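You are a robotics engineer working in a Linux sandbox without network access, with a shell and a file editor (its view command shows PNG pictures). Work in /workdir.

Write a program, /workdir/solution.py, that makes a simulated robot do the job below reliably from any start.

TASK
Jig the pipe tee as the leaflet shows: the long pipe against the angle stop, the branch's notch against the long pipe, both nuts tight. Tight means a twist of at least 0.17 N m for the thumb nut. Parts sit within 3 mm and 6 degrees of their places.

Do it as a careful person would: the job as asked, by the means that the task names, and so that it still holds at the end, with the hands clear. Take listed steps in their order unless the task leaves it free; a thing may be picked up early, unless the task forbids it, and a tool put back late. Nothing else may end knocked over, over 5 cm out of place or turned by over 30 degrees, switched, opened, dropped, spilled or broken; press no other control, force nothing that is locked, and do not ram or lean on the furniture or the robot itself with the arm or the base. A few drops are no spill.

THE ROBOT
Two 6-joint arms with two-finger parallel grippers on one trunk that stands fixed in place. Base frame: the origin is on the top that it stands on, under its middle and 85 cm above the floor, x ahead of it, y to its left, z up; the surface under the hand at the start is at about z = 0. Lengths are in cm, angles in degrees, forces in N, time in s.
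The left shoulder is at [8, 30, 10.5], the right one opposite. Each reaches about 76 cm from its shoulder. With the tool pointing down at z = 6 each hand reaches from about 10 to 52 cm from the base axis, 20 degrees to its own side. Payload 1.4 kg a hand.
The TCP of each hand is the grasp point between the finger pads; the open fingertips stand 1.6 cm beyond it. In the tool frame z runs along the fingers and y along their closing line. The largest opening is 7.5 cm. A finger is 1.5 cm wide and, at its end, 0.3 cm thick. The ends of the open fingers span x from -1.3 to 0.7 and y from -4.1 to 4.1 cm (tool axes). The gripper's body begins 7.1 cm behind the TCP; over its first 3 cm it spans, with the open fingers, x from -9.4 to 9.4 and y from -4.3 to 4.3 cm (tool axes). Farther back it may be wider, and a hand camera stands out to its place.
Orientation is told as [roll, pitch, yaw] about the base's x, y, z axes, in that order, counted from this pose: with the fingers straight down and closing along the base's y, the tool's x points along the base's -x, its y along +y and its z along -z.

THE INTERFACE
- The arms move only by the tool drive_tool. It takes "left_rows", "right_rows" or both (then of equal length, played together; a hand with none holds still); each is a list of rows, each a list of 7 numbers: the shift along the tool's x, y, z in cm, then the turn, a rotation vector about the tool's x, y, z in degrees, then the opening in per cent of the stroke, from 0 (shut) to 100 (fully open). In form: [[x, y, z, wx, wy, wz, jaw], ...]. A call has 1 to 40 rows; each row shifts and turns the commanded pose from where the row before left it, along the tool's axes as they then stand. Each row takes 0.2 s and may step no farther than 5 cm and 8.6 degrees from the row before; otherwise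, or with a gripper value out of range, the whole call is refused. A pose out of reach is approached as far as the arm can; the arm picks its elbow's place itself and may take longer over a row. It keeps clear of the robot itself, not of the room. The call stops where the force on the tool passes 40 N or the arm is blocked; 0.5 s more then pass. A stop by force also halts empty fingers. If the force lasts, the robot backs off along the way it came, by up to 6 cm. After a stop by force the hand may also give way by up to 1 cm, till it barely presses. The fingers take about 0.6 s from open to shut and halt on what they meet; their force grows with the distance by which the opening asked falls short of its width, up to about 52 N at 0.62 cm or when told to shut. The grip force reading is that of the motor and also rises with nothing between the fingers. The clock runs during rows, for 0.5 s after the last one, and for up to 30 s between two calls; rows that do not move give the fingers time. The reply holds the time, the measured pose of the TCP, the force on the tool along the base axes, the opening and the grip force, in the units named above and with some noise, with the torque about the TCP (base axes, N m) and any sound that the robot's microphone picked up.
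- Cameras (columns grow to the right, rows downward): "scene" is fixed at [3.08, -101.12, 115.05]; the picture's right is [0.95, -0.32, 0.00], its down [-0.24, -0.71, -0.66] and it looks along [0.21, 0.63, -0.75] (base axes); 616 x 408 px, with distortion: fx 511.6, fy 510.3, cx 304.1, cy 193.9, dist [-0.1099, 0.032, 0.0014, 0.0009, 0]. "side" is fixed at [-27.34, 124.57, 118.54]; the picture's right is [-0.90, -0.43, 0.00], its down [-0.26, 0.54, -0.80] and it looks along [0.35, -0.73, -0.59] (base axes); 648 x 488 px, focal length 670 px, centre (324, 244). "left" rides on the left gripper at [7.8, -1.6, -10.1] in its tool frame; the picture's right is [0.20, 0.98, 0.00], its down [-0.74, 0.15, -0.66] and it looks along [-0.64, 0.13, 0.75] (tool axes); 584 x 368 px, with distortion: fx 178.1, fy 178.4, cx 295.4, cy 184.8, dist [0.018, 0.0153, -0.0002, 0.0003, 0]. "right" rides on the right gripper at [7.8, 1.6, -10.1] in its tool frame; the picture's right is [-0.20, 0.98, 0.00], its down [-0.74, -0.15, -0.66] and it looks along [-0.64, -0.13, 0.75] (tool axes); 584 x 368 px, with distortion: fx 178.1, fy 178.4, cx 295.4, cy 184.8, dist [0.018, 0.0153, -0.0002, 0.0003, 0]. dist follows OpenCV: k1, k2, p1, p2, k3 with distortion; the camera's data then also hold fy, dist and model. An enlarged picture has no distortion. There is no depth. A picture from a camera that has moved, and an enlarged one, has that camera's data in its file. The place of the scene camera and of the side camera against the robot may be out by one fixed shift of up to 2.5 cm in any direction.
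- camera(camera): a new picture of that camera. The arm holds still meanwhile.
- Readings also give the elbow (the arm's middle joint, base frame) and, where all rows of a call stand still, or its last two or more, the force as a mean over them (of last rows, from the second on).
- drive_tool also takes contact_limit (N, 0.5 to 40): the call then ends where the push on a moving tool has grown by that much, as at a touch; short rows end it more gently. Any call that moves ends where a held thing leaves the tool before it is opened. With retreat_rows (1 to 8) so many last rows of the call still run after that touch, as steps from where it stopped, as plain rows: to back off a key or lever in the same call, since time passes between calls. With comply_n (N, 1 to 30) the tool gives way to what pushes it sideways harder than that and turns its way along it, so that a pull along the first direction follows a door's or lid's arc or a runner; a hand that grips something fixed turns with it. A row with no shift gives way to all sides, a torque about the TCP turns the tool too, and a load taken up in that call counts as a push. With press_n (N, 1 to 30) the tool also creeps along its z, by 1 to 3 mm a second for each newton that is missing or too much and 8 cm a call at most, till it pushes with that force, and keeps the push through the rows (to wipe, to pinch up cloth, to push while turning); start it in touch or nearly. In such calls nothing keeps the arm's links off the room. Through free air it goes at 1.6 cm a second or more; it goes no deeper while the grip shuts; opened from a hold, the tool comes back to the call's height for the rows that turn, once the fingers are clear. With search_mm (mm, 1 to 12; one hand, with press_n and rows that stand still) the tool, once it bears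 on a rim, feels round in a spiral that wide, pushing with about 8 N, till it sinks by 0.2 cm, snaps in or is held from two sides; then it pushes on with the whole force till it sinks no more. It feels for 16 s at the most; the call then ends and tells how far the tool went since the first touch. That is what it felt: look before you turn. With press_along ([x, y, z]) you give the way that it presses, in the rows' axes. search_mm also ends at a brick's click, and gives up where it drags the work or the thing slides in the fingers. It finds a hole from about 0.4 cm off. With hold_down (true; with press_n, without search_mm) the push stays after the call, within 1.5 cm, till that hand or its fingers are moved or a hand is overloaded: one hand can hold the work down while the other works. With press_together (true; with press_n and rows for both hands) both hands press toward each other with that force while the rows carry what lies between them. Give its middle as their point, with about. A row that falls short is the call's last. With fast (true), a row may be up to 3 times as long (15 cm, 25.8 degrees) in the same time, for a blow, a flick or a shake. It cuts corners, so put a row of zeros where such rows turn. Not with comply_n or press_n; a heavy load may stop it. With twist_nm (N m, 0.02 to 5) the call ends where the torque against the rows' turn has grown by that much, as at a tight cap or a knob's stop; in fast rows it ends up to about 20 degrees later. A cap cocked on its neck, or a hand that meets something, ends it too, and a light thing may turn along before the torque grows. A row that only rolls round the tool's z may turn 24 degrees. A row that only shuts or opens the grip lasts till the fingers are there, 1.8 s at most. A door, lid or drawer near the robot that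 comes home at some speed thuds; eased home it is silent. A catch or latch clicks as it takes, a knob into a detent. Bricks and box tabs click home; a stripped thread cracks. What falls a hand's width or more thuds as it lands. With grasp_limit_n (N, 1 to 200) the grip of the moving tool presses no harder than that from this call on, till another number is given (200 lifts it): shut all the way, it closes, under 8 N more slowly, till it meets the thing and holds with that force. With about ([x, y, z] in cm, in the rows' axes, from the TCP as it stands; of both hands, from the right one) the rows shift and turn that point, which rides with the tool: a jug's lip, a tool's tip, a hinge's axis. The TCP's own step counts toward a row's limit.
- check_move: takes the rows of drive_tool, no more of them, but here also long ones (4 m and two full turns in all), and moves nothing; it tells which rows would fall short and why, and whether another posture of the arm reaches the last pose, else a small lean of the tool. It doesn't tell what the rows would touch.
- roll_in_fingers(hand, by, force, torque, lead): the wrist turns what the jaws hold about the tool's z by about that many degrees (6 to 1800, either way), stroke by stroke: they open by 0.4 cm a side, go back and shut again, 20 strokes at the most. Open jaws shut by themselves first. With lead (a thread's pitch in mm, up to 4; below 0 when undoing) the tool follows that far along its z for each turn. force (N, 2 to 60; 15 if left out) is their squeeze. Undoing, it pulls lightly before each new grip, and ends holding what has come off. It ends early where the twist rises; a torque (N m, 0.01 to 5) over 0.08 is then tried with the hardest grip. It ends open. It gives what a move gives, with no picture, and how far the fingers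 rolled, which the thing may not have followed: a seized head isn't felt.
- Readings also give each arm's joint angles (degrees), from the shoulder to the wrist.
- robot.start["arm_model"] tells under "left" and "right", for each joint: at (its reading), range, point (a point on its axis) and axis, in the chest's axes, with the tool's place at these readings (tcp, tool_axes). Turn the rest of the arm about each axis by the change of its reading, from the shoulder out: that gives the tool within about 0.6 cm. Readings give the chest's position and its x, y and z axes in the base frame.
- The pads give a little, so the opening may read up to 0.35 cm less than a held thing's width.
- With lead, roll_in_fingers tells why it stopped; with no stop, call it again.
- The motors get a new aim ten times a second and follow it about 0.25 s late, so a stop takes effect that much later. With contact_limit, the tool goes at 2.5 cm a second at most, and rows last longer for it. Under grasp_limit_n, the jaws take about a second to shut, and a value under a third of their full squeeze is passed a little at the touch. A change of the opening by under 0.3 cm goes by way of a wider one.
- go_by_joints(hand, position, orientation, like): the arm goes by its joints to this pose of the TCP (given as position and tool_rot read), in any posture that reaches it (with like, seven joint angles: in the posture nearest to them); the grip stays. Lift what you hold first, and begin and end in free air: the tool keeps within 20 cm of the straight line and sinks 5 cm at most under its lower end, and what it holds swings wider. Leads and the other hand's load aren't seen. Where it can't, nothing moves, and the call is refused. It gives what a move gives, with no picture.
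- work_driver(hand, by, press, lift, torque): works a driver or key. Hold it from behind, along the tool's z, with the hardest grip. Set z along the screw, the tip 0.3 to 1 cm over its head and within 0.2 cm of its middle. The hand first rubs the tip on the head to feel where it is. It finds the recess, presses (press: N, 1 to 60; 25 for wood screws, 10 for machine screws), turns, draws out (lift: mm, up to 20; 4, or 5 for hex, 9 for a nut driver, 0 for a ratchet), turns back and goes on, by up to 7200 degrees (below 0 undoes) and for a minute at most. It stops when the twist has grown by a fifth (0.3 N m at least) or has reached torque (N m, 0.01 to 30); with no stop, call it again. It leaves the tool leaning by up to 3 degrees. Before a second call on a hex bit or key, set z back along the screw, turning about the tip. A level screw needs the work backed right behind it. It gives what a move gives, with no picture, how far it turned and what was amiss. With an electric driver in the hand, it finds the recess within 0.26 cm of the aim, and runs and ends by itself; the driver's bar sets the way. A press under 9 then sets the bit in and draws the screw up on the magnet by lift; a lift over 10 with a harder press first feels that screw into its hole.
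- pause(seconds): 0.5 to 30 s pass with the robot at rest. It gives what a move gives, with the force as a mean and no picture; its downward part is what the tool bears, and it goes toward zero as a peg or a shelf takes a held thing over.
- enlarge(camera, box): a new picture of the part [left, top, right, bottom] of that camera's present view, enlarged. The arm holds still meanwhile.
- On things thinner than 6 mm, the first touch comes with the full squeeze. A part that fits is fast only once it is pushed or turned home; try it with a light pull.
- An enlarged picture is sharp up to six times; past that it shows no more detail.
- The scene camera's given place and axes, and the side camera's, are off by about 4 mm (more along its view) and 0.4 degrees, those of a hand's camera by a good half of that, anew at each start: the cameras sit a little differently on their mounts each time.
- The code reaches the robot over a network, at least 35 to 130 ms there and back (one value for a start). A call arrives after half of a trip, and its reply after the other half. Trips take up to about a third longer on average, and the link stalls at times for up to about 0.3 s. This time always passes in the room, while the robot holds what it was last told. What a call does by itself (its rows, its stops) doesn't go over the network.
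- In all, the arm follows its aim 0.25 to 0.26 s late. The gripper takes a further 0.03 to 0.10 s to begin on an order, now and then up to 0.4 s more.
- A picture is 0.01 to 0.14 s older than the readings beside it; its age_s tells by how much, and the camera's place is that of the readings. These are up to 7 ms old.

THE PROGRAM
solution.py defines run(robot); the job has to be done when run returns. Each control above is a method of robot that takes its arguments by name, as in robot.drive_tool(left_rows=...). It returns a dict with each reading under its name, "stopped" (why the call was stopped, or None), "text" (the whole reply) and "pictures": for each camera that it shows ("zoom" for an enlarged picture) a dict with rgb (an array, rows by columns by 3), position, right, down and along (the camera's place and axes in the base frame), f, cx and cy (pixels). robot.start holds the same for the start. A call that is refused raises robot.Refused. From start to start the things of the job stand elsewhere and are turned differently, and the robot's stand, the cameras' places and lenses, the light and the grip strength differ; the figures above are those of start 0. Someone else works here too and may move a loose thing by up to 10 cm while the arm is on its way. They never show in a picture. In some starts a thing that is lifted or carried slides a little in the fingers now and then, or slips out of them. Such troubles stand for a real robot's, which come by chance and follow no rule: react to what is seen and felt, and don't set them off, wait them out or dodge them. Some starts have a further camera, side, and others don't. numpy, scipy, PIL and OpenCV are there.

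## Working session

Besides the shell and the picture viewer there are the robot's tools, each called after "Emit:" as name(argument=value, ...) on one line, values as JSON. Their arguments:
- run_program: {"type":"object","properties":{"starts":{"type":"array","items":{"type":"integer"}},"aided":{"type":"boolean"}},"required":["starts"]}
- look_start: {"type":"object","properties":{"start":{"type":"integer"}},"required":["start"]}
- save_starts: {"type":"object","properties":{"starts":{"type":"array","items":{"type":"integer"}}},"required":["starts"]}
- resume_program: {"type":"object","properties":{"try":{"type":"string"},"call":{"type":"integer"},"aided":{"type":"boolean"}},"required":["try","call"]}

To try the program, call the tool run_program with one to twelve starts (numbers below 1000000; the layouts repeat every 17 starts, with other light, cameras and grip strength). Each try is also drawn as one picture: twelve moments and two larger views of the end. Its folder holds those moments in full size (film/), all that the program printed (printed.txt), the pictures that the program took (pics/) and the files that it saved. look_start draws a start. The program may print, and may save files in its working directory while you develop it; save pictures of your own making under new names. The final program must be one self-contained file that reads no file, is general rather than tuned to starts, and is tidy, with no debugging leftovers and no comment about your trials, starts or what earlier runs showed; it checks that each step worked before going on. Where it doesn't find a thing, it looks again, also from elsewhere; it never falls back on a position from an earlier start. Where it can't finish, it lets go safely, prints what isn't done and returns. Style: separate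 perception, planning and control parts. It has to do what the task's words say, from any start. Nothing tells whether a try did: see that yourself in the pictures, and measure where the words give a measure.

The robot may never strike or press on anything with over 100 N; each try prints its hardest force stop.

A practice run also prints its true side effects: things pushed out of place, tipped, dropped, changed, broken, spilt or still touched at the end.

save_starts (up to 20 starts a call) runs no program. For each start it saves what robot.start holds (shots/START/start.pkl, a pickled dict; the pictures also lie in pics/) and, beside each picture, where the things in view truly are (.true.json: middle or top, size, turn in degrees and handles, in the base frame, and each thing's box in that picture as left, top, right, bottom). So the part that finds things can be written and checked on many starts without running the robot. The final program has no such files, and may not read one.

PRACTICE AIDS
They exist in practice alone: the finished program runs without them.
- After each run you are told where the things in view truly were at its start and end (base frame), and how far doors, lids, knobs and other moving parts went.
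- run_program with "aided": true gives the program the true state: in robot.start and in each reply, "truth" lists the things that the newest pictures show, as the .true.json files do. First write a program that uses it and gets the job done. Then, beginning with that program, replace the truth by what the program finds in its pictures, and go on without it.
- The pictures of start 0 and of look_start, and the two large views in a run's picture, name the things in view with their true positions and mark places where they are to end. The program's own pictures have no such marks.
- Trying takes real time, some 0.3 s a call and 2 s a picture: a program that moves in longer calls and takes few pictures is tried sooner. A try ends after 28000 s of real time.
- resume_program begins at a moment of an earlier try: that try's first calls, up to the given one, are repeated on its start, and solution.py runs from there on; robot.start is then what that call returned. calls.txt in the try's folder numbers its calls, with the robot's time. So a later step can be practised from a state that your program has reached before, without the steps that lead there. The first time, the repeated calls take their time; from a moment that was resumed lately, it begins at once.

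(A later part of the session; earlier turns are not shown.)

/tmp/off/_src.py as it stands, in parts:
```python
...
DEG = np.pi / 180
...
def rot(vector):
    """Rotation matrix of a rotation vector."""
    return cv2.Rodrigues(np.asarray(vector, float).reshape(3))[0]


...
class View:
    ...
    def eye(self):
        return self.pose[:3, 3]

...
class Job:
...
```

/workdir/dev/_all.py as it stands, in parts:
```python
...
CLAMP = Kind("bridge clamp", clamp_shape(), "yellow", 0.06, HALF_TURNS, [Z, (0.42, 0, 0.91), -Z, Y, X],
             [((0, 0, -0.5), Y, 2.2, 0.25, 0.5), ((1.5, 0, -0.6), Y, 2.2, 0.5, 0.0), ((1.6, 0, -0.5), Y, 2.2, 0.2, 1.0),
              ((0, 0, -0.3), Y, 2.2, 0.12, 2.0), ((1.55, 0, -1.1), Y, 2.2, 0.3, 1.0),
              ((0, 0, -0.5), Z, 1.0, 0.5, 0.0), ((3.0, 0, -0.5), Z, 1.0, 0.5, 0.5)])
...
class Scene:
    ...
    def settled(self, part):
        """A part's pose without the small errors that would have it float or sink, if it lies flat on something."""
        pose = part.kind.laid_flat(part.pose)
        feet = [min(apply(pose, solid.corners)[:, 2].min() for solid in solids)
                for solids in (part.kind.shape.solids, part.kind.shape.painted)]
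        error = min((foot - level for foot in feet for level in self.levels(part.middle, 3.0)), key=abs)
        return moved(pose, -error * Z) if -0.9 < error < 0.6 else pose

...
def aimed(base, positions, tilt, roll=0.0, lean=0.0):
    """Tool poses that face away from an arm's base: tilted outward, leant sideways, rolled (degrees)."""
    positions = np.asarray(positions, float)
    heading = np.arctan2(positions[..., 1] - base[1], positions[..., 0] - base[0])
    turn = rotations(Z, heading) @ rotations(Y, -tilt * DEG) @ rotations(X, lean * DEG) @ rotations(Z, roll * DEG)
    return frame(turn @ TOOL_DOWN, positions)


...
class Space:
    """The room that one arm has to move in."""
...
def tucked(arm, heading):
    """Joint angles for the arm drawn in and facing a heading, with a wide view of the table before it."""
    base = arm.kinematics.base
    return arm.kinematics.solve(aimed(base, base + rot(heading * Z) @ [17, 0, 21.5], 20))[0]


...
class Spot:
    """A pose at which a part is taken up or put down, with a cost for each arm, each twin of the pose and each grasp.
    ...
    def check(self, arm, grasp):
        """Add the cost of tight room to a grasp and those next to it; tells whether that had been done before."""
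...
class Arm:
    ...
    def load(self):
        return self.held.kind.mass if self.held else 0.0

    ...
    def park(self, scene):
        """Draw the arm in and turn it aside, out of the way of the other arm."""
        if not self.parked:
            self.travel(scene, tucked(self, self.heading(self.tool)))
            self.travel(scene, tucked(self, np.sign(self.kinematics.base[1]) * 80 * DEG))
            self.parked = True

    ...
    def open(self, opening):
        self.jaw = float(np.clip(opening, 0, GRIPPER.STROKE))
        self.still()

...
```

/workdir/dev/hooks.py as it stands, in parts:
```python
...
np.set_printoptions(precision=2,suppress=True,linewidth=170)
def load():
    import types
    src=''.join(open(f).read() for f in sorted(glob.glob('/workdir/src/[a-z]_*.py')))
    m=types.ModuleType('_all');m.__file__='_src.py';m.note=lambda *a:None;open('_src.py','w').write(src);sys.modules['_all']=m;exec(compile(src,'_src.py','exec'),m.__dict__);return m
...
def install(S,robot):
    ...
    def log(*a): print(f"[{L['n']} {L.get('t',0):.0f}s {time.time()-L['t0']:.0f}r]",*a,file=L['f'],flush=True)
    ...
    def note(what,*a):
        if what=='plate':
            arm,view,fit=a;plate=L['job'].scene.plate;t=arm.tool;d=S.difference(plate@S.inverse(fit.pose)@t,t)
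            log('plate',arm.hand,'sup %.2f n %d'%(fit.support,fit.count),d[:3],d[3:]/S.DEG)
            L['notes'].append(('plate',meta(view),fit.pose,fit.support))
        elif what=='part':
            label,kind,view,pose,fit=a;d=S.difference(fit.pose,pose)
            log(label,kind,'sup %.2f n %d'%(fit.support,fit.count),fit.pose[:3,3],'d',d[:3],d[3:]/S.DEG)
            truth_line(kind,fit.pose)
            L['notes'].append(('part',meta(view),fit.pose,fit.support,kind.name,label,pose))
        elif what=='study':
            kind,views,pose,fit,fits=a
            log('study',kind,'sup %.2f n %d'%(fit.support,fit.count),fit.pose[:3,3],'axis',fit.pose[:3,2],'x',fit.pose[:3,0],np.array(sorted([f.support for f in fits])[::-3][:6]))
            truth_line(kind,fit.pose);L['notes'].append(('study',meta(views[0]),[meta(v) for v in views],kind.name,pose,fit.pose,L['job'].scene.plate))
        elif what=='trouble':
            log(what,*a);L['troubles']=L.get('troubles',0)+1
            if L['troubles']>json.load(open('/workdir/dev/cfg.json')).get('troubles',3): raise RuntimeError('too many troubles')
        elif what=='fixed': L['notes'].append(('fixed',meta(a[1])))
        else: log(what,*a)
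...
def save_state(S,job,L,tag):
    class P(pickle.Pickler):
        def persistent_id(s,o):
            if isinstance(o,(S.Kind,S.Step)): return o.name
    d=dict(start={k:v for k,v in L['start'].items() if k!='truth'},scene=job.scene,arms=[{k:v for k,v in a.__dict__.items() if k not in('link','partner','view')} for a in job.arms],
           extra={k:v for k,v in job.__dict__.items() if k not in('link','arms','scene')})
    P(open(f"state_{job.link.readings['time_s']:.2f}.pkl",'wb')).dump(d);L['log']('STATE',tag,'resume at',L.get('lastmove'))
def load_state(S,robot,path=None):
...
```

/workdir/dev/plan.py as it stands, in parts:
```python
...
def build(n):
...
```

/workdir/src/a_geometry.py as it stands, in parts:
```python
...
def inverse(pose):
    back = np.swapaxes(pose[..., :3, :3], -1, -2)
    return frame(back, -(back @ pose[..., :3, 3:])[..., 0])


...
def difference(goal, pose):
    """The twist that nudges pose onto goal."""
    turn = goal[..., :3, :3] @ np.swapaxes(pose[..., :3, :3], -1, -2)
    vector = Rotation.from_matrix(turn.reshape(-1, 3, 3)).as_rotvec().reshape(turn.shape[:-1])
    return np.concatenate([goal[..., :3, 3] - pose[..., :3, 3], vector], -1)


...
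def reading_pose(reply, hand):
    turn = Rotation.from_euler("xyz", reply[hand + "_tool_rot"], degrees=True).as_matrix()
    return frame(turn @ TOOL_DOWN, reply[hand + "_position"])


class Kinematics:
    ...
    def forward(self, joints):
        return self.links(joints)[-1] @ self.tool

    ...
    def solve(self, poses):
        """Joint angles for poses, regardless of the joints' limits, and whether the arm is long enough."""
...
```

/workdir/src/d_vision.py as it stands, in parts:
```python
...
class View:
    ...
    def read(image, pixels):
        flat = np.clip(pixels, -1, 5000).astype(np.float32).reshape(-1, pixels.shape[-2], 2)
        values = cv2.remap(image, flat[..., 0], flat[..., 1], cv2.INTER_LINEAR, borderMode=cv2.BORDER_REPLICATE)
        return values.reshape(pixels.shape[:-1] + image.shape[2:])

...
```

```bash
cd /workdir; cat src/c_parts.py; cat dev/plan.py dev/off.py
```

```text
PITCH = 5.0           # of the plate's holes
PLATE_HEIGHT = 3.0    # of its top above the table
STUD_HEIGHT = 7.6     # above the plate
THREAD_HEIGHT = 7.0   # where a nut comes to rest on a stud before it is turned
LEAD = 0.125          # of the thread
STUDS = ((2.5, -7.5), (7.5, -7.5))
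HOLES = [at for at in itertools.product(PITCH * (np.arange(4) - 1.5), PITCH * (np.arange(6) - 2.5)) if at not in STUDS]
PEG_LENGTH, SHANK_LENGTH = 1.2, 2.6
PIPE_RADIUS, BORE_RADIUS = 1.685, 1.4
PIPE_HEIGHT = 1.2 + PIPE_RADIUS * np.sqrt(2)  # of a pipe's axis above the foot of its vee block
LONG_LENGTH, BRANCH_LENGTH = 24.5, 11.8
TONGUE_GAP = np.sqrt(PIPE_RADIUS ** 2 - BORE_RADIUS ** 2)  # from the tips of the notch to the axis of the long pipe
CLAMP_HEIGHT = PIPE_HEIGHT + PIPE_RADIUS + 1.05  # of the clamp's top above the plate


def plate_shape():
    """The fixture plate, from the middle of its top; the studs stand towards +x and -y."""
    shape = Shape(0.3)
    shape.chamfer = 0.08
    for x, y in HOLES:
        shape.add_circle(0.81, -shape.chamfer, x, y, dark_inside=True)
    for side in (-1, 1):
        shape.add_edge([side * 10, -15, 0], [side * 10, 15, 0], side * X, 0.5)
        shape.add_edge([-10, side * 15, 0], [10, side * 15, 0], side * Y, 0.5)
    for x, y in STUDS:
        shape.add_solid(drum(0.45, 0, STUD_HEIGHT, x, y), painted=False)
    return shape


def plate_marks_shape():
    """What tells one end of the plate from the other: the studs, and the holes opposite them."""
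    shape = Shape(0.3)
    for x, y in STUDS:
        shape.add_rod(0.4, 0, STUD_HEIGHT, x, y, painted=False)
        shape.add_circle(0.81, 0, -x, -y, dark_inside=True)
    return shape


def board_shape():
    """A wooden board, from the middle of its top."""
    shape = Shape(0.6)
    outline = [(-10, 0), (10, 0), (10, -1.5), (-10, -1.5)]
    shape.add_prism(outline, [outline], 13, Y)
    top = shape.points[:, 2] > -0.01
    shape.points, shape.tangents, shape.outward = shape.points[top], shape.tangents[top], shape.outward[top]
    return shape


def vee_shape():
    """A vee block, from the middle of its underside, long along x."""
    shape = Shape()
    half = [(3.64, 0), (3.64, 2.97), (1.8, 2.97), (0, 1.19)]
    other = [(-u, z) for u, z in half]
    shape.add_prism(half + other[-2::-1], [half + [(0, 0)], other + [(0, 0)]], 1.385, Y)
    for x in (-2.5, 2.5):
        shape.add_solid(drum(0.78, -PEG_LENGTH, 0, x), painted=False)
    return shape


def stop_shape():
    """The angle stop, from the underside between its holes, long along x, its wall towards -y."""
    shape = Shape()
    foot = [(1.66, 0), (1.66, 1.18), (-2.45, 1.18), (-2.45, 0)]
    wall = [(-1.71, 0), (-1.71, 4.6), (-2.45, 4.6), (-2.45, 0)]
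    shape.add_prism(foot[:2] + [(-1.71, 1.18)] + wall[1:], [foot, wall], 3.64, X)
    for x in (-2.5, 2.5):
        shape.add_circle(0.8, 1.18, x)
    return shape


def pin_shape():
    """A locking pin, from its tip."""
    shape = Shape(0.12)
    shape.add_rod(0.97, 2.95, 5.45)
    shape.add_solid(Solid(np.r_[ring(0.97, 5.45), ring(0.8, 5.6)]))
    shape.add_rod(1.1, SHANK_LENGTH, 2.95, painted=False)
    shape.add_rod(0.795, 0.0, SHANK_LENGTH, painted=False)
    for radius, z in ((0.8, 5.6), (0.97, 2.95), (1.1, 2.95), (1.1, SHANK_LENGTH), (0.795, 0.1)):
        shape.add_circle(radius, z)
    return shape


def nut_shape():
    """A thumb nut, from the underside of its collar."""
    shape = Shape(0.12)
    shape.add_rod(1.25, 0.48, 1.52)
    shape.add_solid(Solid(np.r_[ring(1.25, 1.52), ring(1.15, 1.6)]))
    shape.add_rod(0.78, 0.0, 0.48)
    for radius, z in ((1.15, 1.6), (0.45, 1.6), (1.24, 0.48), (0.78, 0.0), (0.45, 0.0)):
        shape.add_circle(radius, z)
    return shape


def clamp_shape():
    """The bridge clamp, from the middle of its top, long along x, with two teeth below."""
    shape = Shape()
    bar = [(-3.7, 0), (3.7, 0), (3.7, -1), (-3.7, -1)]
    shape.add_prism(bar, [bar], 1.1, Y)
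    for side in (-1, 1):
        tooth = [(side * 0.73, -1), (side * 1.92, -2.12), (side * 1.97, -1)]
        shape.add_prism(tooth, [tooth], 1.1, Y)
        shape.add_circle(0.47, 0, side * 2.5)
    return shape


class Wall:
    """The wall of a pipe, from its middle, along z. A notch is at +z, with its two tongues towards +x and -x."""

    def __init__(self, length, notched):
        self.end, self.notched = length / 2, notched

    def top(self, points):
        """Where the wall ends on the side of each point."""
        across = BORE_RADIUS * unit(points[..., :2])[..., 0]
        return self.end - self.notched * (np.sqrt(PIPE_RADIUS ** 2 - across ** 2) - TONGUE_GAP)

    def blocks(self, eye, points, margin=-0.03):
        sight = eye - points
        run = np.maximum(norm(sight[:, :2]) ** 2, 1e-9)
        middle = -np.sum(points[:, :2] * sight[:, :2], 1) / run
        blocked = np.zeros(len(points), bool)
        for radius, side in itertools.product((BORE_RADIUS - margin, PIPE_RADIUS + margin), (-1, 1)):
            square = middle ** 2 + (radius ** 2 - norm(points[:, :2]) ** 2) / run
            share = middle + side * np.sqrt(np.maximum(square, 0))
            crossing = points + share[:, None] * sight
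            within = (crossing[:, 2] > -self.end - margin) & (crossing[:, 2] < self.top(crossing) + margin)
            blocked |= (square > 0) & (share > 0) & within
        return blocked


def pipe_shape(wall):
    shape = Shape(0.4)
    shape.screens = [wall]
    shape.add_rod(PIPE_RADIUS, -wall.end, wall.top(Y))
    for radius in (BORE_RADIUS, PIPE_RADIUS):
        near, far = ring(radius, -wall.end, count=72), ring(radius, 0, count=72)
        far[:, 2] = wall.top(far)
        for rim in (near, far):
            shape.add_samples(rim, np.roll(rim, -1, 0) - np.roll(rim, 1, 0))
    if wall.notched:
        shape.add_solid(Solid(np.r_[far[::3], ring(PIPE_RADIUS, wall.end - PIPE_RADIUS, count=24)]))
    return shape


class Gripper:
    """The hand in the tool's frame: solids that hide things, and points that have to stay clear of things."""

    END = 1.6
    STROKE = 7.5
    # Cuts through a finger: z, x of its back as it is seen and as it bears on things, x of its front, thickness.
    CUTS = np.array([(END, -0.5, -0.7, 0.6, 0.3), (-0.6, -2.0, -2.8, 0.75, 0.65), (-4.2, -5.2, -6.3, 1.3, 2.3),
                     (-6.0, -9.4, -9.4, 1.5, 2.7)])
    BODY = (box((-9.4, 2.0), (-4.4, 4.4), (-8.5, -6.0)), drum(3.3, -24.0, -8.5, -4.4))

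    def __init__(self):
        rows = []  # x, y, z, the finger's side, and the clearance that the point needs
        for z in (1.6, 1.2, 0.7, 0.1, -0.6, -1.3, -2.0, -2.8, -3.6, -4.4, -5.2, -6.0):
            x0, x1, thickness = (np.interp(-z, -self.CUTS[:, 0], self.CUTS[:, i]) for i in (2, 3, 4))
            for x in np.linspace(x0, x1, int(np.clip((x1 - x0) / 0.6, 2, 7)) + 1):
                for y, side in itertools.product((0, thickness) if x in (x0, x1) else (thickness,), (-1, 1)):
                    rows.append((x, side * y, z, side, 0.4 * ramp(-z, 2.0, 6.0)))
        palm = lattice(np.linspace(-9.4, 2, 8), np.linspace(-4.4, 4.4, 7), [-6.8])
        camera = lattice((6.0, 7.7, 9.4), (-3, -1, 1, 3), (-8.7, -11.7))
        wrist = np.concatenate([ring(4.0, z, -4.4, count=8) for z in (-10, -14, -19, -24)])
        rows += [(*point, 0, 1.0) for point in np.r_[palm, camera, wrist]]
        self.shut, self.sides, self.allowance = (np.array(rows)[:, columns] for columns in (slice(3), 3, 4))

    def points(self, opening):
        return self.shut + np.multiply.outer(np.multiply.outer(opening, self.sides / 2), Y)

    def solids(self, opening):
        solids = list(self.BODY)
        for side in (-1, 1):
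            cuts = [lattice((x0, x1), side * (opening / 2 + np.array([0, thickness])), [z])
                    for z, x0, _, x1, thickness in self.CUTS]
            solids += [Solid(np.r_[a, b]) for a, b in zip(cuts, cuts[1:])]
        return solids


GRIPPER = Gripper()
PLATE, PLATE_MARKS, BOARD = plate_shape(), plate_marks_shape(), board_shape()


class Kind:
    """A type of part: how it looks, which turns leave it the same, how it can rest and how it can be held.

    A grip is (point between the pads, closing line, width, how far the fingertips reach past the point, cost).
    """

    def __init__(self, name, shape, colour, mass, symmetries, ups, grips):
        self.name, self.shape, self.colour, self.mass = name, shape, colour, mass
        self.symmetries, self.grips = np.array(symmetries), grips
        self.is_pipe = colour == "steel"
        self.convincing = 0.33 if self.is_pipe else 0.27  # the least merit of a fit that shows it where it is expected
        self.middle = (shape.corners.min(0) + shape.corners.max(0)) / 2
        self.rests = [frame(turn_between(up, Z), -(shape.corners @ unit(up)).min() * Z) for up in ups]

    def __repr__(self):
        return self.name

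    def grasps(self):
        """Tool poses in the part's frame, each with its width and its cost."""
        found = []
        for (point, closing, width, depth, cost), side in itertools.product(self.grips, (-1, 1)):
            first = unit(np.cross(closing, Y if abs(closing[1]) < 1e-3 else X if abs(closing[2]) > 0.5 else Z))
            for along in rotations(closing, np.arange(0, 360, 7.5) * DEG) @ first:
                axes = np.c_[np.cross(side * closing, along), side * closing, along]
                tool = frame(axes, point + (depth - Gripper.END) * along)
                points = apply(tool, GRIPPER.points(width + 0.1))
                room = np.min([solid.distance(points) for solid in self.shape.solids], 0)
                if np.all(room > np.where(GRIPPER.sides, 0.0, 0.7)):
                    found.append((tool, width, cost))
        return tuple(np.array(column) for column in zip(*found))

    def attitudes(self):
        """The turns in which it may lie, finely enough for a search."""
        step = 15 / 2 ** int(np.log2(max(norm(self.shape.corners - self.middle).max() / 2.8, 1)))
        found = np.zeros((0, 4, 4))
        for rest, yaw in itertools.product(self.rests, np.arange(0, 360, step)):
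            turn = spin(Z, yaw) @ frame(rest[:3, :3])
            if not np.any(np.abs(found[:, None] - turn @ self.symmetries).max((2, 3)) < 0.01):
                found = np.r_[found, [turn]]
        return found

    def unlike(self, poses, other):
        """How far, at the most, its corners lie apart between each of the poses and the other."""
        corners = self.region(np.eye(4), 0.0)
        twins = apply(other @ self.symmetries, corners)
        return norm(apply(poses, corners)[..., None, :, :] - twins).max(-1).min(-1)

    def laid_flat(self, pose):
        """The pose, turned into the nearest way of resting on something level if that is close."""
        ups = np.concatenate([rest[2, :3] @ self.symmetries[:, :3, :3] for rest in self.rests]) @ pose[:3, :3].T
        up = ups[np.argmax(ups[:, 2])]
        if abs(up @ pose[:3, 2]) < 0.01 and self.is_pipe:
            up = unit(Z - pose[:3, 2] * pose[2, 2])
        return swung(pose, apply(pose, self.middle), turn_between(up, Z)) if up[2] > np.cos(5 * DEG) else pose

    def region(self, pose, margin):
        """The corners of a box around a part."""
        return apply(pose, lattice(*zip(self.shape.corners.min(0) - margin, self.shape.corners.max(0) + margin)))

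    def stiffness(self, pose, ends_in_view=True):
        """An information matrix that keeps a fit from the motions that the pictures do not show."""
        blind = self.is_pipe and not ends_in_view
        return prior_information((99, 99, 0.01 if blind else 99, 999, 999,
                                  0.01 if blind or len(self.symmetries) > 2 else 999), pose)

    def nearest(self, pose, other):
        """Of the poses that look the same as pose, the one nearest to the other."""
        twins = pose @ self.symmetries
        return twins[np.argmin(gap(twins, other)[1])]


HALF_TURNS, ALL_TURNS = spin(Z, [0, 180]), spin(Z, np.arange(0, 360, 15))
STOP = Kind("angle stop", stop_shape(), "orange", 0.15, [np.eye(4)], [Z, Y, X, -X, (0, -0.68, -0.73)],
            [((x, -2.1, 3.2), Y, 0.8, 0.9, 0.3 * abs(x)) for x in (-2.2, 0, 2.2)]
            + [((x, 0.6, 0.6), Z, 1.2, 0.7, 0.3 * abs(x)) for x in (-2.2, 0, 2.2)])
PIN = Kind("locking pin", pin_shape(), "red", 0.05, ALL_TURNS, [Z, X, -Z],
           [((0, 0, 4.3), Y, 1.92, 0.9, 0.0), ((0, 0, 4.4), Y, 1.92, 0.5, 0.6)])
VEE = Kind("vee block", vee_shape(), "blue", 0.18, HALF_TURNS, [Z, Y, X, -Z],
           [((0, 0, 0.9), Y, 2.8, 0.35, 0.0), ((2.6, 0, 1.7), Y, 2.8, 0.8, 0.3), ((2.8, 0, 2.3), Y, 2.8, 0.5, 1.0),
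            ((2.5, 0, 0.9), Z, 4.2, 0.6, 0.0)])
LONG_PIPE = Kind("long pipe", pipe_shape(Wall(LONG_LENGTH, False)), "steel", 0.5,
                 np.r_[ALL_TURNS, spin(X, 180) @ ALL_TURNS], [X],
                 [((0, 0, z), Y, 2 * PIPE_RADIUS, 0.8, 0.6 * z) for z in (0, 1.5)])
BRANCH = Kind("branch pipe", pipe_shape(Wall(BRANCH_LENGTH, True)), "steel", 0.23, HALF_TURNS,
              [X, (1, 1, 0), Y, (-1, 1, 0), Z],
              [((0, 0, z), turn[:3, 1], 2 * PIPE_RADIUS, 0.8, 0.3 * abs(z + 0.3))
               for z in (-3.8, -0.3, 2.0) for turn in ALL_TURNS[:12]])
CLAMP = Kind("bridge clamp", clamp_shape(), "yellow", 0.06, HALF_TURNS, [Z, (0.42, 0, 0.91), -Z, Y, X],
             [((0, 0, -0.5), Y, 2.2, 0.25, 0.5), ((1.5, 0, -0.6), Y, 2.2, 0.5, 0.0), ((1.6, 0, -0.5), Y, 2.2, 0.2, 1.0),
              ((0, 0, -0.3), Y, 2.2, 0.12, 2.0), ((1.55, 0, -1.1), Y, 2.2, 0.3, 1.0),
              ((0, 0, -0.5), Z, 1.0, 0.5, 0.0), ((3.0, 0, -0.5), Z, 1.0, 0.5, 0.5)])
NUT = Kind("thumb nut", nut_shape(), "brass", 0.04, ALL_TURNS, [Z, -Z, X], [((0, 0, 1.05), Y, 2.48, 0.55, 0.0)])
KINDS = (STOP, VEE, PIN, CLAMP, NUT, LONG_PIPE, BRANCH)  # the plainest to see first


class Step:
    """One line of the leaflet: a kind of part, its seat in the plate's frame, the height above the seat at which it
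    meets its holes or guides, and the way (if any) that it is then slid against its neighbour."""

    def __init__(self, name, kind, seat, entry, slide=np.zeros(3)):
        self.name, self.kind, self.seat, self.entry, self.slide = name, kind, seat, entry, slide

    def fits(self, plate, pose):
        """Whether a pose is the seat, as nearly as the cameras can tell."""
        seat = plate @ self.seat
        twin = self.kind.nearest(pose, seat)
        miss = apply(twin, self.kind.middle) - apply(seat, self.kind.middle)
        turn = difference(inverse(seat) @ twin, np.eye(4))[3:] / DEG
        limit = (0.3, 0.4) if self.kind.is_pipe else (0.25, 0.3)
        roll_limit = 9 if len(self.kind.symmetries) <= 2 and self.kind.is_pipe else 5 if len(self.kind.symmetries) <= 2 else 99
        return norm(miss[:2]) < limit[0] and abs(miss[2]) < limit[1] and norm(turn[:2]) < 5 and abs(turn[2]) < roll_limit


STEPS = (
    Step("the angle stop", STOP, shift(5, 12.5), 0.0),
    Step("the first locking pin", PIN, shift(7.5, 12.5, 1.2 - SHANK_LENGTH), SHANK_LENGTH),
    Step("the second locking pin", PIN, shift(2.5, 12.5, 1.2 - SHANK_LENGTH), SHANK_LENGTH),
    Step("the vee block at the stop", VEE, shift(5, 7.5), PEG_LENGTH),
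    Step("the vee block behind the studs", VEE, shift(5, -12.5), PEG_LENGTH),
    Step("the branch's vee block", VEE, shift(-2.5, 0) @ spin(Z, 90), PEG_LENGTH),
    Step("the long pipe", LONG_PIPE, shift(5, 10 - LONG_LENGTH / 2, PIPE_HEIGHT) @ spin(X, -90), 5.2, 1.3 * Y),
    Step("the branch", BRANCH, shift(5 - TONGUE_GAP - BRANCH_LENGTH / 2, 0, PIPE_HEIGHT) @ spin(Y, 90), 0.5, 1.5 * X),
    Step("the bridge clamp", CLAMP, shift(5, -7.5, CLAMP_HEIGHT), STUD_HEIGHT + 2.12 - CLAMP_HEIGHT),
    *(Step(f"the {name} thumb nut", NUT, shift(*stud, THREAD_HEIGHT), STUD_HEIGHT - THREAD_HEIGHT)
      for name, stud in zip(("first", "second"), STUDS)),
)


class Part:
    def __init__(self, kind, pose):
        self.kind, self.pose = kind, pose
        self.step = None  # the step that it has been seated for

    @property
    def middle(self):
        return apply(self.pose, self.kind.middle)

    def solids(self):
        return [solid.at(self.pose) for solid in self.kind.shape.solids]


class Scene:
    """What is known to stand on the table."""

    def __init__(self, plate):
        self.plate = plate
        self.boards, self.parts = [], []

    def slabs(self):
        """The plate and the boards as solids."""
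        return ([box((-10, 10), (-15, 15), (-PLATE_HEIGHT, 0)).at(self.plate)]
                + [box((-10, 10), (-13, 13), (-board[2, 3], 0)).at(board) for board in self.boards])

    def uprights(self, without=None):
        """The studs and the parts as solids."""
        return ([stud.at(self.plate) for stud in PLATE.solids]
                + [solid for part in self.parts if part is not without for solid in part.solids()])

    def settled(self, part):
        """A part's pose without the small errors that would have it float or sink, if it lies flat on something."""
        pose = part.kind.laid_flat(part.pose)
        feet = [min(apply(pose, solid.corners)[:, 2].min() for solid in solids)
                for solids in (part.kind.shape.solids, part.kind.shape.painted)]
        error = min((foot - level for foot in feet for level in self.levels(part.middle, 3.0)), key=abs)
        return moved(pose, -error * Z) if -0.9 < error < 0.6 else pose

    def levels(self, point, reach):
        """The heights of the surfaces within reach of a point."""
        away = [(slab.distance(np.r_[point[:2], slab.high[2] - reach]), slab.high[2]) for slab in self.slabs()]
        table = [] if any(distance < -0.99 * reach for distance, _ in away) else [0.0]
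        return table + [top for distance, top in away if distance < reach]
"""offline test of the route planner on true layouts"""
from fake import *
from det import truth_of,Y0
import _all
def build(n):
    job=Job(Fake(n));sc=job.scene=Scene(shift(32.5,Y0[n%17],3));seen=set()
    for t in truth_of(n):
        nm=t['name'];c=np.array(t.get('centre',[0,0,0]));
        if 'yaw' not in t: continue
        R=spin(Z,t['yaw'])
        if nm=='tooling board': sc.boards.append(moved(R,[c[0],c[1],2.1]))
        if nm=='pipe board': sc.boards.append(moved(R,[c[0],c[1],1.55]))
        k={'vee block':VEE,'angle stop':STOP,'locking pin':PIN,'thumb nut':NUT,'bridge clamp':CLAMP,'long pipe':LONG_PIPE,'notched branch pipe':BRANCH}.get(nm)
        if not k: continue
        if k in(LONG_PIPE,BRANCH): R=spin(Z,t['yaw']+90)@spin(Y,90);c[2]=3.25
        elif k is CLAMP: R=R@(spin(X,90) if t['tilt']==90 else spin(Y,t['tilt']))
        elif t['tilt']==90: R=R@spin(X,90)
        sc.parts.append(Part(k,moved(R,c-apply(R,k.middle))))
    if len(sc.boards)<2:
        p=[p for p in sc.parts if p.kind is LONG_PIPE][0];sc.boards.append(moved(levelled(p.pose@spin(Y,-90)@spin(Z,90),1.55),[1,-5,0]))
    return job
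if __name__=='__main__':
  for n in map(int,sys.argv[1:]):
    job=build(n);sc=job.scene;arms=[a for a in job.arms if norm(a.kinematics.base-sc.plate[:3,3])<62];out=[];T0=time.time()
    for step in STEPS:
        o=''
        for leg in range(4):
            t0=time.time()
            c=[p for p in sc.parts if p.kind is step.kind and not p.step]
            if not c: o+='missing';break
            if leg==0: part=min(c,key=lambda p:norm(p.middle-sc.plate[:3,3]))
            cost,st=plan_carry(arms,sc,part,step)
            if not st: o+='NONE';part.pose=sc.plate@step.seat;part.step=step;break
            tl=[np.degrees(np.arccos(-(s.pose@s.grasp)[2,2])) for s in st]
            o+=f"{st[0].arm.hand[0].upper()}{cost:.1f}[{tl[0]:.0f},{tl[1]:.0f}]"
            part.pose=st[1].pose
            if st[1].use=='seat': part.step=step;break
        out.append(step.kind.name.split()[0][:3]+':'+o)
    print(n,' '.join(out),'%.0fs'%(time.time()-T0),flush=True)
"""load a saved state offline"""
import sys,glob,os,time
sys.path[:0]=['/workdir/dev']
os.makedirs('/tmp/off',exist_ok=True);os.chdir('/tmp/off')
from hooks import *
S=load();globals().update({k:v for k,v in S.__dict__.items() if not k.startswith('__')})
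def state(run,t=None):
    fs=sorted(glob.glob(f'/workdir/runs/{run}/state_*.pkl'),key=lambda f:float(f.split('_')[-1][:-4]))
    f=fs[-1] if t is None else min(fs,key=lambda f:abs(float(f.split('_')[-1][:-4])-t))
    T=float(f.split('_')[-1][:-4]);d=pickle.load(open(f'/workdir/runs/{run}/out.pkl','rb'))
    class R: start=[c[2] for c in d['calls'] if abs(c[2].get('time_s',-9)-T)<0.006][-1]
    return load_state(S,R,f)[0]
```

```bash
cd /workdir; sed -n '/^class Kinematics/,$p' src/a_geometry.py; cat src/e_calibration.py; nproc; free -g
```

```text
class Kinematics:
    """One arm: a yaw joint, three parallel pitch joints and a two-joint wrist."""

    def __init__(self, model, chest):
        used = [i for i, (low, high) in enumerate(model["range"]) if high > low]
        self.zero = np.radians(model["at"])[used]
        self.limits = np.radians(model["range"])[used]
        self.limits[0, 1] = 76 * DEG  # turned farther inward, it would meet the robot's own body
        self.points = np.array(model["point"], float)[used] + chest
        self.axes = unit(np.array(model["axis"], float)[used])
        turn = Rotation.from_matrix(np.array(model["tool_axes"], float).T).as_matrix()
        self.tool = frame(turn, np.array(model["tcp"]) + chest)
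        along = np.linalg.lstsq(np.c_[self.axes[4], -self.axes[5]], self.points[5] - self.points[4], rcond=None)[0]
        self.wrist = self.points[4] + along[0] * self.axes[4]
        self.base = self.points[0] * [1, 1, 0]

    def links(self, joints):
        """The displacement of each link from the model's reference posture."""
        pose, out = np.eye(4), []
        for point, axis, angle in zip(self.points, self.axes, np.moveaxis(joints - self.zero, -1, 0)):
            pose = pose @ swung(np.eye(4), point, rotations(axis, angle))
            out.append(pose)
        return out

    def forward(self, joints):
        return self.links(joints)[-1] @ self.tool

    def margin(self, joints):
        """Degrees left to the nearest joint limit."""
        return np.minimum(joints - self.limits[:, 0], self.limits[:, 1] - joints).min(-1) / DEG

    def eased(self, joints, margin):
        """The joint angles, kept so many degrees from their limits."""
        return np.clip(joints, self.limits[:, 0] + margin * DEG, self.limits[:, 1] - margin * DEG)

    def solve(self, poses):
        """Joint angles for poses, regardless of the joints' limits, and whether the arm is long enough."""
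        p, a = self.points, self.axes
        move = poses @ inverse(self.tool)
        wrist = apply(move, self.wrist)
        yaw = angle_about(a[0], self.wrist - p[0], wrist - p[0])
        back = rotations(a[0], -yaw)
        wrist = np.einsum("...ij,...j->...i", back, wrist - p[0]) + p[0]
        turn = back @ move[..., :3, :3]
        roll_axis = turn @ a[5]
        sine, cosine = a[1] @ np.cross(a[4], a[5]), a[1] @ a[5]
        side = np.sign(sine) * (np.arcsin(np.clip(roll_axis @ a[1], -1, 1)) - np.arctan2(cosine, abs(sine)))
        side_turn = rotations(a[4], side)
        pitch = angle_about(a[1], side_turn @ a[5], roll_axis)
        pitch_turn = rotations(a[1], pitch)
        rest = np.swapaxes(pitch_turn @ side_turn, -1, -2) @ turn
        roll = angle_about(a[5], a[4], rest @ a[4])
        reach = wrist - pitch_turn @ (self.wrist - p[3]) - p[1]
        upper, fore = p[2] - p[1], p[3] - p[2]
        bend_cosine = (norm(reach) ** 2 - upper @ upper - fore @ fore) / (2 * norm(upper) * norm(fore))
        bend = angle_about(a[1], upper, fore)
        elbow = np.sign(bend) * np.arccos(np.clip(bend_cosine, -1, 1)) - bend
        shoulder = angle_about(a[1], upper + rotations(a[1], elbow) @ fore, reach)
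        change = np.stack([yaw, shoulder, elbow, pitch - shoulder - elbow, side, roll], -1)
        middle = self.limits.mean(1)
        return (self.zero + change - middle + np.pi) % (2 * np.pi) - np.pi + middle, np.abs(bend_cosine) < 0.95

    def torques(self, joints, load):
        """Roughly the torque (N m) that the arm's own weight and a load (kg) put on each joint."""
        links, p = self.links(joints), self.points
        hand = links[5] @ self.tool
        masses = ((1, 1.2, apply(links[1], (p[1] + p[2]) / 2)), (2, 1.0, apply(links[2], (p[2] + p[3]) / 2)),
                  (3, 0.5, apply(links[3], self.wrist)), (5, 0.9, apply(hand, np.array([-3.5, 0, -9]))),
                  (5, load, hand[..., :3, 3]))
        out = []
        for i, link in enumerate(links):
            lever = sum(np.asarray(mass)[..., None] * (at - apply(link, p[i])) for k, mass, at in masses if k >= i)
            out.append(0.0981 * np.sum(np.cross(lever, -Z) * (link[..., :3, :3] @ self.axes[i]), -1))
        return np.stack(out, -1)


class Calibration:
    """Where an arm's tool and camera truly are for given readings, as learnt from its pictures of the plate.

    The unknowns: each joint's offset and its give under load, the camera's seat on the hand, and the arm's stand.
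    """

    SIGMAS = np.r_[[3 * DEG] * 6, np.array([0.01, 0.3, 0.3, 0.6, 0.6, 0.01]) * DEG,
                   [0.2] * 3, [0.25 * DEG] * 3, 3.0, 3.0, 1.0, [0.3 * DEG] * 3]
    UNEXPLAINED = np.linalg.inv(prior_information((0.04, 0.04, 0.04, 0.12, 0.12, 0.12)))

    def __init__(self, kinematics):
        self.kinematics = kinematics
        self.values = np.zeros(len(self.SIGMAS))
        self.sightings = []
        self.local = np.eye(4)  # what the latest picture adds for poses near it

    def stand(self, values):
        base = frame(position=self.kinematics.base)
        return nudge(base, values[18:]) @ inverse(base)

    @property
    def base(self):
        return apply(self.stand(self.values), self.kinematics.base)

    @property
    def camera_seat(self):
        return nudge(np.eye(4), self.values[12:18])

    def bend(self, joints, load):
        return self.values[:6] + self.values[6:12] * self.kinematics.torques(joints, load)

    def tool(self, joints, load):
        return self.local @ self.stand(self.values) @ self.kinematics.forward(joints + self.bend(joints, load))

    def joints(self, tools, load):
        """The joint readings that put the tool at these poses, and the degrees that each leaves to a limit."""
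        true, reached = self.kinematics.solve(inverse(self.local @ self.stand(self.values)) @ tools)
        joints = true - self.bend(true - self.values[:6], load)
        return joints, np.where(reached, self.kinematics.margin(joints), -90.0)

    def learn(self, joints, load, seen, information):
        """Take in a sighting: the pose that the plate's picture gives for the tool with the camera's seat."""
        spread = np.linalg.inv(information + prior_information((3, 3, 3, 10, 10, 10)))
        weight = np.linalg.cholesky(np.linalg.inv(spread + self.UNEXPLAINED)).T
        self.sightings.append((joints, self.kinematics.torques(joints, load), seen, weight))
        readings, torques, poses, weights = (np.array(column) for column in zip(*self.sightings))

        def misses(scaled):
            values = scaled * self.SIGMAS
            tools = self.stand(values) @ self.kinematics.forward(readings + values[:6] + values[6:12] * torques)
            return (weights @ difference(poses, tools @ nudge(np.eye(4), values[12:18]))[..., None])[..., 0]

        scaled = self.values / self.SIGMAS
        for turn in range(3):
            miss = misses(scaled)
            trust = (1 + (turn > 0) * np.sum(miss ** 2, 1, keepdims=True) / 40) ** -0.5
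            slopes = np.array([((misses(scaled + 1e-4 * e) - miss) * trust).ravel() / 1e-4 for e in np.eye(len(scaled))])
            scaled -= np.linalg.solve(slopes @ slopes.T + np.eye(len(scaled)), slopes @ (miss * trust).ravel() + scaled)
        self.values, self.local = scaled * self.SIGMAS, np.eye(4)
        model = self.tool(joints, load) @ self.camera_seat
        rest = self.UNEXPLAINED @ np.linalg.solve(self.UNEXPLAINED + spread, difference(seen, model))
        self.local = nudge(model, rest) @ inverse(model)
2
               total        used        free      shared  buff/cache   available
Mem:               3           0           3           0           0           3
Swap:              0           0           0
```

```bash
cd /workdir/dev; cat > t.py <<'E'
from plan import *
job=build(16);sc=job.scene
arm=job.arms[0]
print(np.degrees(arm.kinematics.limits), arm.kinematics.base, arm.kinematics.axes[0], np.degrees(arm.kinematics.zero))
for p in sc.parts: print(p.kind,p.middle)
for b in sc.boards: print(b[:3,3], np.degrees(np.arctan2(b[1,0],b[0,0])))
part=[p for p in sc.parts if p.kind is CLAMP][0]
sc.parts=[part]
for arm in job.arms:
    sp=Space(sc,arm,part)
    s=Spot([sp],CLAMP,sc.settled(part),CLAMP.grasps)
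    j,m=arm.solve(s.tools.reshape(-1,4,4))
    print(arm.hand,'finite',np.isfinite(s.costs).sum(),'best margin',m.max(), np.degrees(j[np.argmax(m)]))
    for g in range(s.costs.shape[2]): s.check(0,g)
    print('after room',np.isfinite(s.costs).sum(), s.costs.min())
E
python t.py; python - <<'E'
import pickle
d=pickle.load(open('/workdir/shots/16/start.pkl','rb'))
print(d['arm_model']['left']['range'],d['arm_model']['right']['range'])
E
```

```text
[[-148.   76.]
 [ -88.  118.]
 [   2.  175.]
 [ -88.   88.]
 [   2.  178.]
 [-118.  118.]] [ 5.99 29.99  0.  ] [ 0.  0. -1.] [ 0.28 24.87 72.61 82.33 89.72  0.47]
vee block [31.1 83.9  2.1]
vee block [35. 76.  3.]
vee block [29. 76.  3.]
angle stop [22.6 76.   4.4]
locking pin [25.4 60.1  2.8]
locking pin [35.  65.5  3.2]
long pipe [23.3  16.3   3.25]
branch pipe [31.2   8.4   3.25]
bridge clamp [11.6  2.6  1. ]
thumb nut [29.  65.5  2.9]
thumb nut [23.  65.5  2.9]
[24.3  11.3   1.55] 104.0
left finite 0 best margin 8.327298185008763 [ 30.95  51.91 138.42  79.67  13.55  90.  ]
after room 0 inf
right finite 3 best margin 9.449791980596494 [ 66.55 -15.63 162.8  -23.09  63.13 -17.01]
after room 0 inf
[[-148.0, 173.0], [-88.0, 118.0], [0.0, 0.0], [2.0, 175.0], [-88.0, 88.0], [2.0, 178.0], [-118.0, 118.0]] [[-148.0, 173.0], [-88.0, 118.0], [0.0, 0.0], [2.0, 175.0], [-88.0, 88.0], [2.0, 178.0], [-118.0, 118.0]]
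```

```bash
cd /workdir; ls shots/16 shots/16/pics
```

```text
shots/16:
pics
start.pkl

shots/16/pics:
000_left.json
000_left.png
000_left.true.json
000_right.json
000_right.png
000_right.true.json
000_scene.json
000_scene.png
000_scene.true.json
000_side.json
000_side.png
000_side.true.json
```

View /workdir/shots/16/pics/000_scene.png

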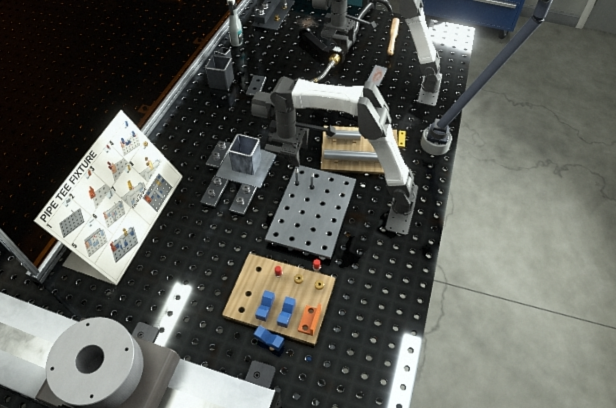

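View /workdir/shots/16/pics/000_side.png

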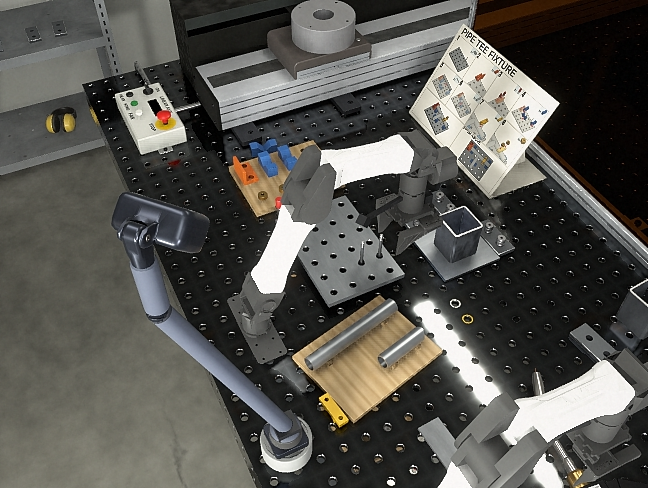

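```bash
cd /workdir; cat > dev/wrap.py <<'E'
import sys; sys.path[:0]=['/workdir/dev']
from hooks import *
import json,resource
def run(robot):
    S=load();L=install(S,robot);log=L['log'];cfg=json.load(open('/workdir/dev/cfg.json'))
    try:
        if robot.start['time_s']>0.5:
            job,L['start']=load_state(S,robot);L['job']=job
        else:
            job=L['job']=S.Job(robot);L['start']=dict(robot.start)
        exec(open(cfg['script']).read(),dict(S.__dict__,S=S,job=job,L=L,log=log,robot=robot,start=int(os.getcwd().split('start')[-1])))
    except Stop: log('stopped as asked')
    except Exception: log(traceback.format_exc()[-900:]);print(traceback.format_exc()[-150:])
    pickle.dump(dict(notes=L['notes'],calls=L['calls'],plate=job.scene.plate),open('out.pkl','wb'));print('real %.0f cpu %.0f MB %.0f'%(time.time()-L['t0'],time.process_time(),resource.getrusage(0).ru_maxrss/1e3))
E
cp dev/wrap.py solution.py
cd dev; python - <<'E'
s=open('hooks.py').read()
s=s.replace("def load():","class Stop(Exception): pass\ndef load():",1)
s=s.replace("        elif what=='fixed':","""        elif what=='done':
            L['troubles']=0;save_state(S,L['job'],L,'stock' if a[0]=='finding the parts' else a[0])
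            if a[0]==L.get('until'): raise Stop()
        elif what=='fixed':""",1)
open('hooks.py','w').write(s)
E
cat > x.py <<'E'
arm=job.arms[0]
def chk(tool):
    cur=reading_pose(job.link.readings,arm.hand)
    mid=arm.kinematics.forward(tucked(arm,-60*DEG))
    ps=np.array([cur,mid,tool])
    steps=difference(inverse(ps[:-1])@ps[1:],np.eye(4))/[1,1,1,DEG,DEG,DEG]
    try: return robot.check_move(left_rows=np.c_[steps,[50,50]].tolist())['text'][:260].replace('\n',' ')
    except Exception as e: return 'REF '+str(e)[:200]
job.arms[1].park(job.scene)
for r,z in ((28,3),(28,8),(28,16),(17,21.5)):
  for h in (76,80,85,90):
    for roll in (0,):
        t=aimed(arm.kinematics.base,arm.kinematics.base+rot(-h*DEG*Z)@[r,0,z],10 if z>10 else 0,roll)
        log(r,z,h,roll,chk(t))
for roll in (-90,-45,45,90):
    t=aimed(arm.kinematics.base,arm.kinematics.base+rot(-80*DEG*Z)@[28,0,3],0,roll)
    log(80,roll,chk(t))
E
cat lg lt
```

```text
#!/bin/bash
# lg RUN [pattern to drop]
f=/workdir/runs/$1/log.txt
if grep -q "STATE stock" $f; then grep -A100000 "STATE stock" $f; else cat $f; fi | grep -v "${2:-alight\|guess}" | sed 's/np.float64//g; s/  */ /g; s/\[ /[/g; s/ [0-9]*r\]/]/' | cut -c1-${W:-170}
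#!/bin/bash
# lt RUN from to [drop]: log between two sim times
awk -v a=$2 -v b=$3 '{ if (match($0,/^\[[0-9]+ [0-9]+s/)) { split($0,x," "); t=x[2]+0 } if (t>=a && t<=b) print }' /workdir/runs/$1/log.txt | grep -v "${4:-alight\|plate \|STATE\|step \|done }" | sed 's/np.float64//g; s/array//g; s/  */ /g; s/\[ /[/g; s/ [0-9]*r\]/]/; s/(\[/[/g; s/\])/]/g' | cut -c1-${W:-150}
```

Emit:
run_program(starts=[16])

```text
start 16: the program ran to its end; ended at 9 s after 22 calls; force stops 0; side effects: none; picture: runs/025_start16/film.png
truly, at the start (base frame, cm): vee block middle [31.1, 83.9, 2.1], turned 168.0 degrees; vee block middle [35.0, 76.0, 3.0], turned -90.0 degrees; vee block middle [29.0, 76.0, 3.0], turned -90.0 degrees; angle stop middle [22.6, 76.0, 4.4], turned -90.0 degrees; locking pin middle [25.4, 60.1, 2.8], turned 84.0 degrees; locking pin middle [35.0, 65.5, 3.2], turned -90.0 degrees; long pipe middle [23.3, 16.3, 3.3], turned -76.0 degrees; notched branch pipe middle [31.2, 8.4, 3.3], turned -76.0 degrees; bridge clamp middle [11.6, 2.6, 1.0], turned 98.0 degrees; thumb nut middle [29.0, 65.5, 2.9], turned -90.0 degrees; thumb nut middle [23.0, 65.5, 2.9], turned -90.0 degrees; welding torch middle [54.9, -33.3, 2.7], turned -30.0 degrees; torch trigger middle [43.9, -43.5, 5.3], slid to -0.0 (shut 0.0, open 0.3); fixture plate middle [32.5, 41.0, 5.3], turned -90.0 degrees; steel test strip middle [27.5, -30.0, 0.3], turned -95.0 degrees; hollow metal block middle [59.2, 29.1, 5.6], turned -90.0 degrees
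truly, at the end (base frame, cm): vee block middle [31.1, 83.9, 2.1], turned 168.0 degrees; vee block middle [35.0, 76.0, 3.0], turned -90.0 degrees; vee block middle [29.0, 76.0, 3.0], turned -90.0 degrees; angle stop middle [22.6, 76.0, 4.4], turned -90.0 degrees; locking pin middle [25.4, 60.1, 2.8], turned 84.0 degrees; locking pin middle [35.0, 65.5, 3.2], turned -90.0 degrees; long pipe middle [23.3, 16.3, 3.3], turned -76.0 degrees; notched branch pipe middle [31.2, 8.4, 3.3], turned -76.0 degrees; bridge clamp middle [11.6, 2.6, 1.0], turned 98.0 degrees; thumb nut middle [29.0, 65.5, 2.9], turned -90.0 degrees; thumb nut middle [23.0, 65.5, 2.9], turned -90.0 degrees; fixture plate middle [32.5, 41.0, 5.3], turned -90.0 degrees; hollow metal block middle [59.2, 29.1, 5.6], turned -90.0 degrees; knurled fixture pin middle [55.0, 40.0, 0.9], turned -19.0 degrees; steel base plate middle [59.4, 29.2, 0.4], turned -90.0 degrees; flat fixture stop middle [55.0, 42.8, 0.6], turned -90.0 degrees
truly, parts that move: torch trigger slides from 0 (shut) to 3 (open) mm: -0 at the start, -0 to -0 on the way, -0 at the end
real 12 cpu 1 MB 104
```

```bash
cd /workdir; cut -c1-290 runs/025_start16/log.txt
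```

```text
[2 6s 6r] 28 3 76 0 every row is in reach
[2 6s 7r] 28 3 80 0 every row is in reach
[2 6s 7r] 28 3 85 0 left hand would fall short: row 2 (row 2: the arm would meet the robot's body; short by 2.8 cm and 4.0 degrees; no clear posture reaches the last pose from here)
[2 6s 8r] 28 3 90 0 left hand would fall short: row 2 (row 2: the arm would meet the robot's body; short by 5.1 cm and 8.0 degrees; no clear posture reaches the last pose from here)
[2 6s 8r] 28 8 76 0 every row is in reach
[2 6s 8r] 28 8 80 0 every row is in reach
[2 6s 8r] 28 8 85 0 every row is in reach
[2 6s 9r] 28 8 90 0 left hand would fall short: row 2 (row 2: the arm would meet the robot's body; short by 2.4 cm and 4.0 degrees; no clear posture reaches the last pose from here)
[2 6s 9r] 28 16 76 0 every row is in reach
[2 6s 9r] 28 16 80 0 every row is in reach
[2 6s 10r] 28 16 85 0 every row is in reach
[2 6s 10r] 28 16 90 0 every row is in reach
[2 6s 10r] 17 21.5 76 0 left hand would fall short: row 2 (row 2: joint 4 at its end (1 is at the shoulder); short by 1.5 cm and 6.0 degrees; no clear posture reaches the last pose from here; it does with the tool turned by [-8.0, -13.0, 2.0] degrees about the base axes)
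[2 6s 10r] 17 21.5 80 0 left hand would fall short: row 2 (row 2: joint 4 at its end (1 is at the shoulder); short by 1.8 cm and 7.0 degrees; no clear posture reaches the last pose from here; it does with the tool turned by [-9.0, -12.0, 2.0] degrees about the base axes)
[2 6s 11r] 17 21.5 85 0 left hand would fall short: row 2 (row 2: joint 4 at its end (1 is at the shoulder); short by 2.4 cm and 9.0 degrees; no clear posture reaches the last pose from here; it does with the tool turned by [-10.0, -11.0, 2.0] degrees about the base axes)
[2 6s 11r] 17 21.5 90 0 left hand would fall short: row 2 (row 2: joint 4 at its end (1 is at the shoulder); short by 3.2 cm and 11.0 degrees; no clear posture reaches the last pose from here; it does with the tool turned by [-11.0, -10.0, 2.0] degrees about the base axes)
[2 6s 11r] 80 -90 left hand would fall short: row 2 (row 2: the arm would meet the robot's body; short by 1.1 cm and 5.0 degrees; no clear posture reaches the last pose from here; it does with the tool turned by [-12.0, 9.0, 0.0] degrees about the base axes)
[2 6s 12r] 80 -45 left hand would fall short: row 2 (row 2: the arm would meet the robot's body; short by 2.7 cm and 8.0 degrees; no clear posture reaches the last pose from here; it does with the tool turned by [-3.0, 15.0, 0.0] degrees about the base axes)
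[2 6s 12r] 80 45 every row is in reach
[2 6s 12r] 80 90 every row is in reach
```

```bash
cd /workdir; sed -i 's/self.limits\[0, 1\] = 76 \* DEG/self.limits[0, 1] = 88 * DEG/' src/a_geometry.py; cd dev; python t.py | tail -4; time python plan.py 16
```

```text
left finite 93 best margin 11.961641962379087 [ 76.04 -30.44 158.88   6.71  85.78  -4.22]
after room 2 2.0690215196977695
right finite 87 best margin 18.88983936184678 [ 69.11 -15.27 155.54  -9.04  67.46 -18.57]
after room 2 2.5214289956496834
16 ang:L4.0[15,15]L0.0[8,8] loc:L0.4[15,15] loc:L0.9[15,15] vee:L5.3[23,23] vee:L3.0[15,15] vee:L10.0[24,0] lon:L0.2[0,15] bra:L1.1[0,0] bri:L8.2[0,0]L1.2[8,8] thu:L0.1[8,8] thu:L0.2[8,8] 6s
real	0m6.436s
user	0m6.825s
sys	0m0.293s
```

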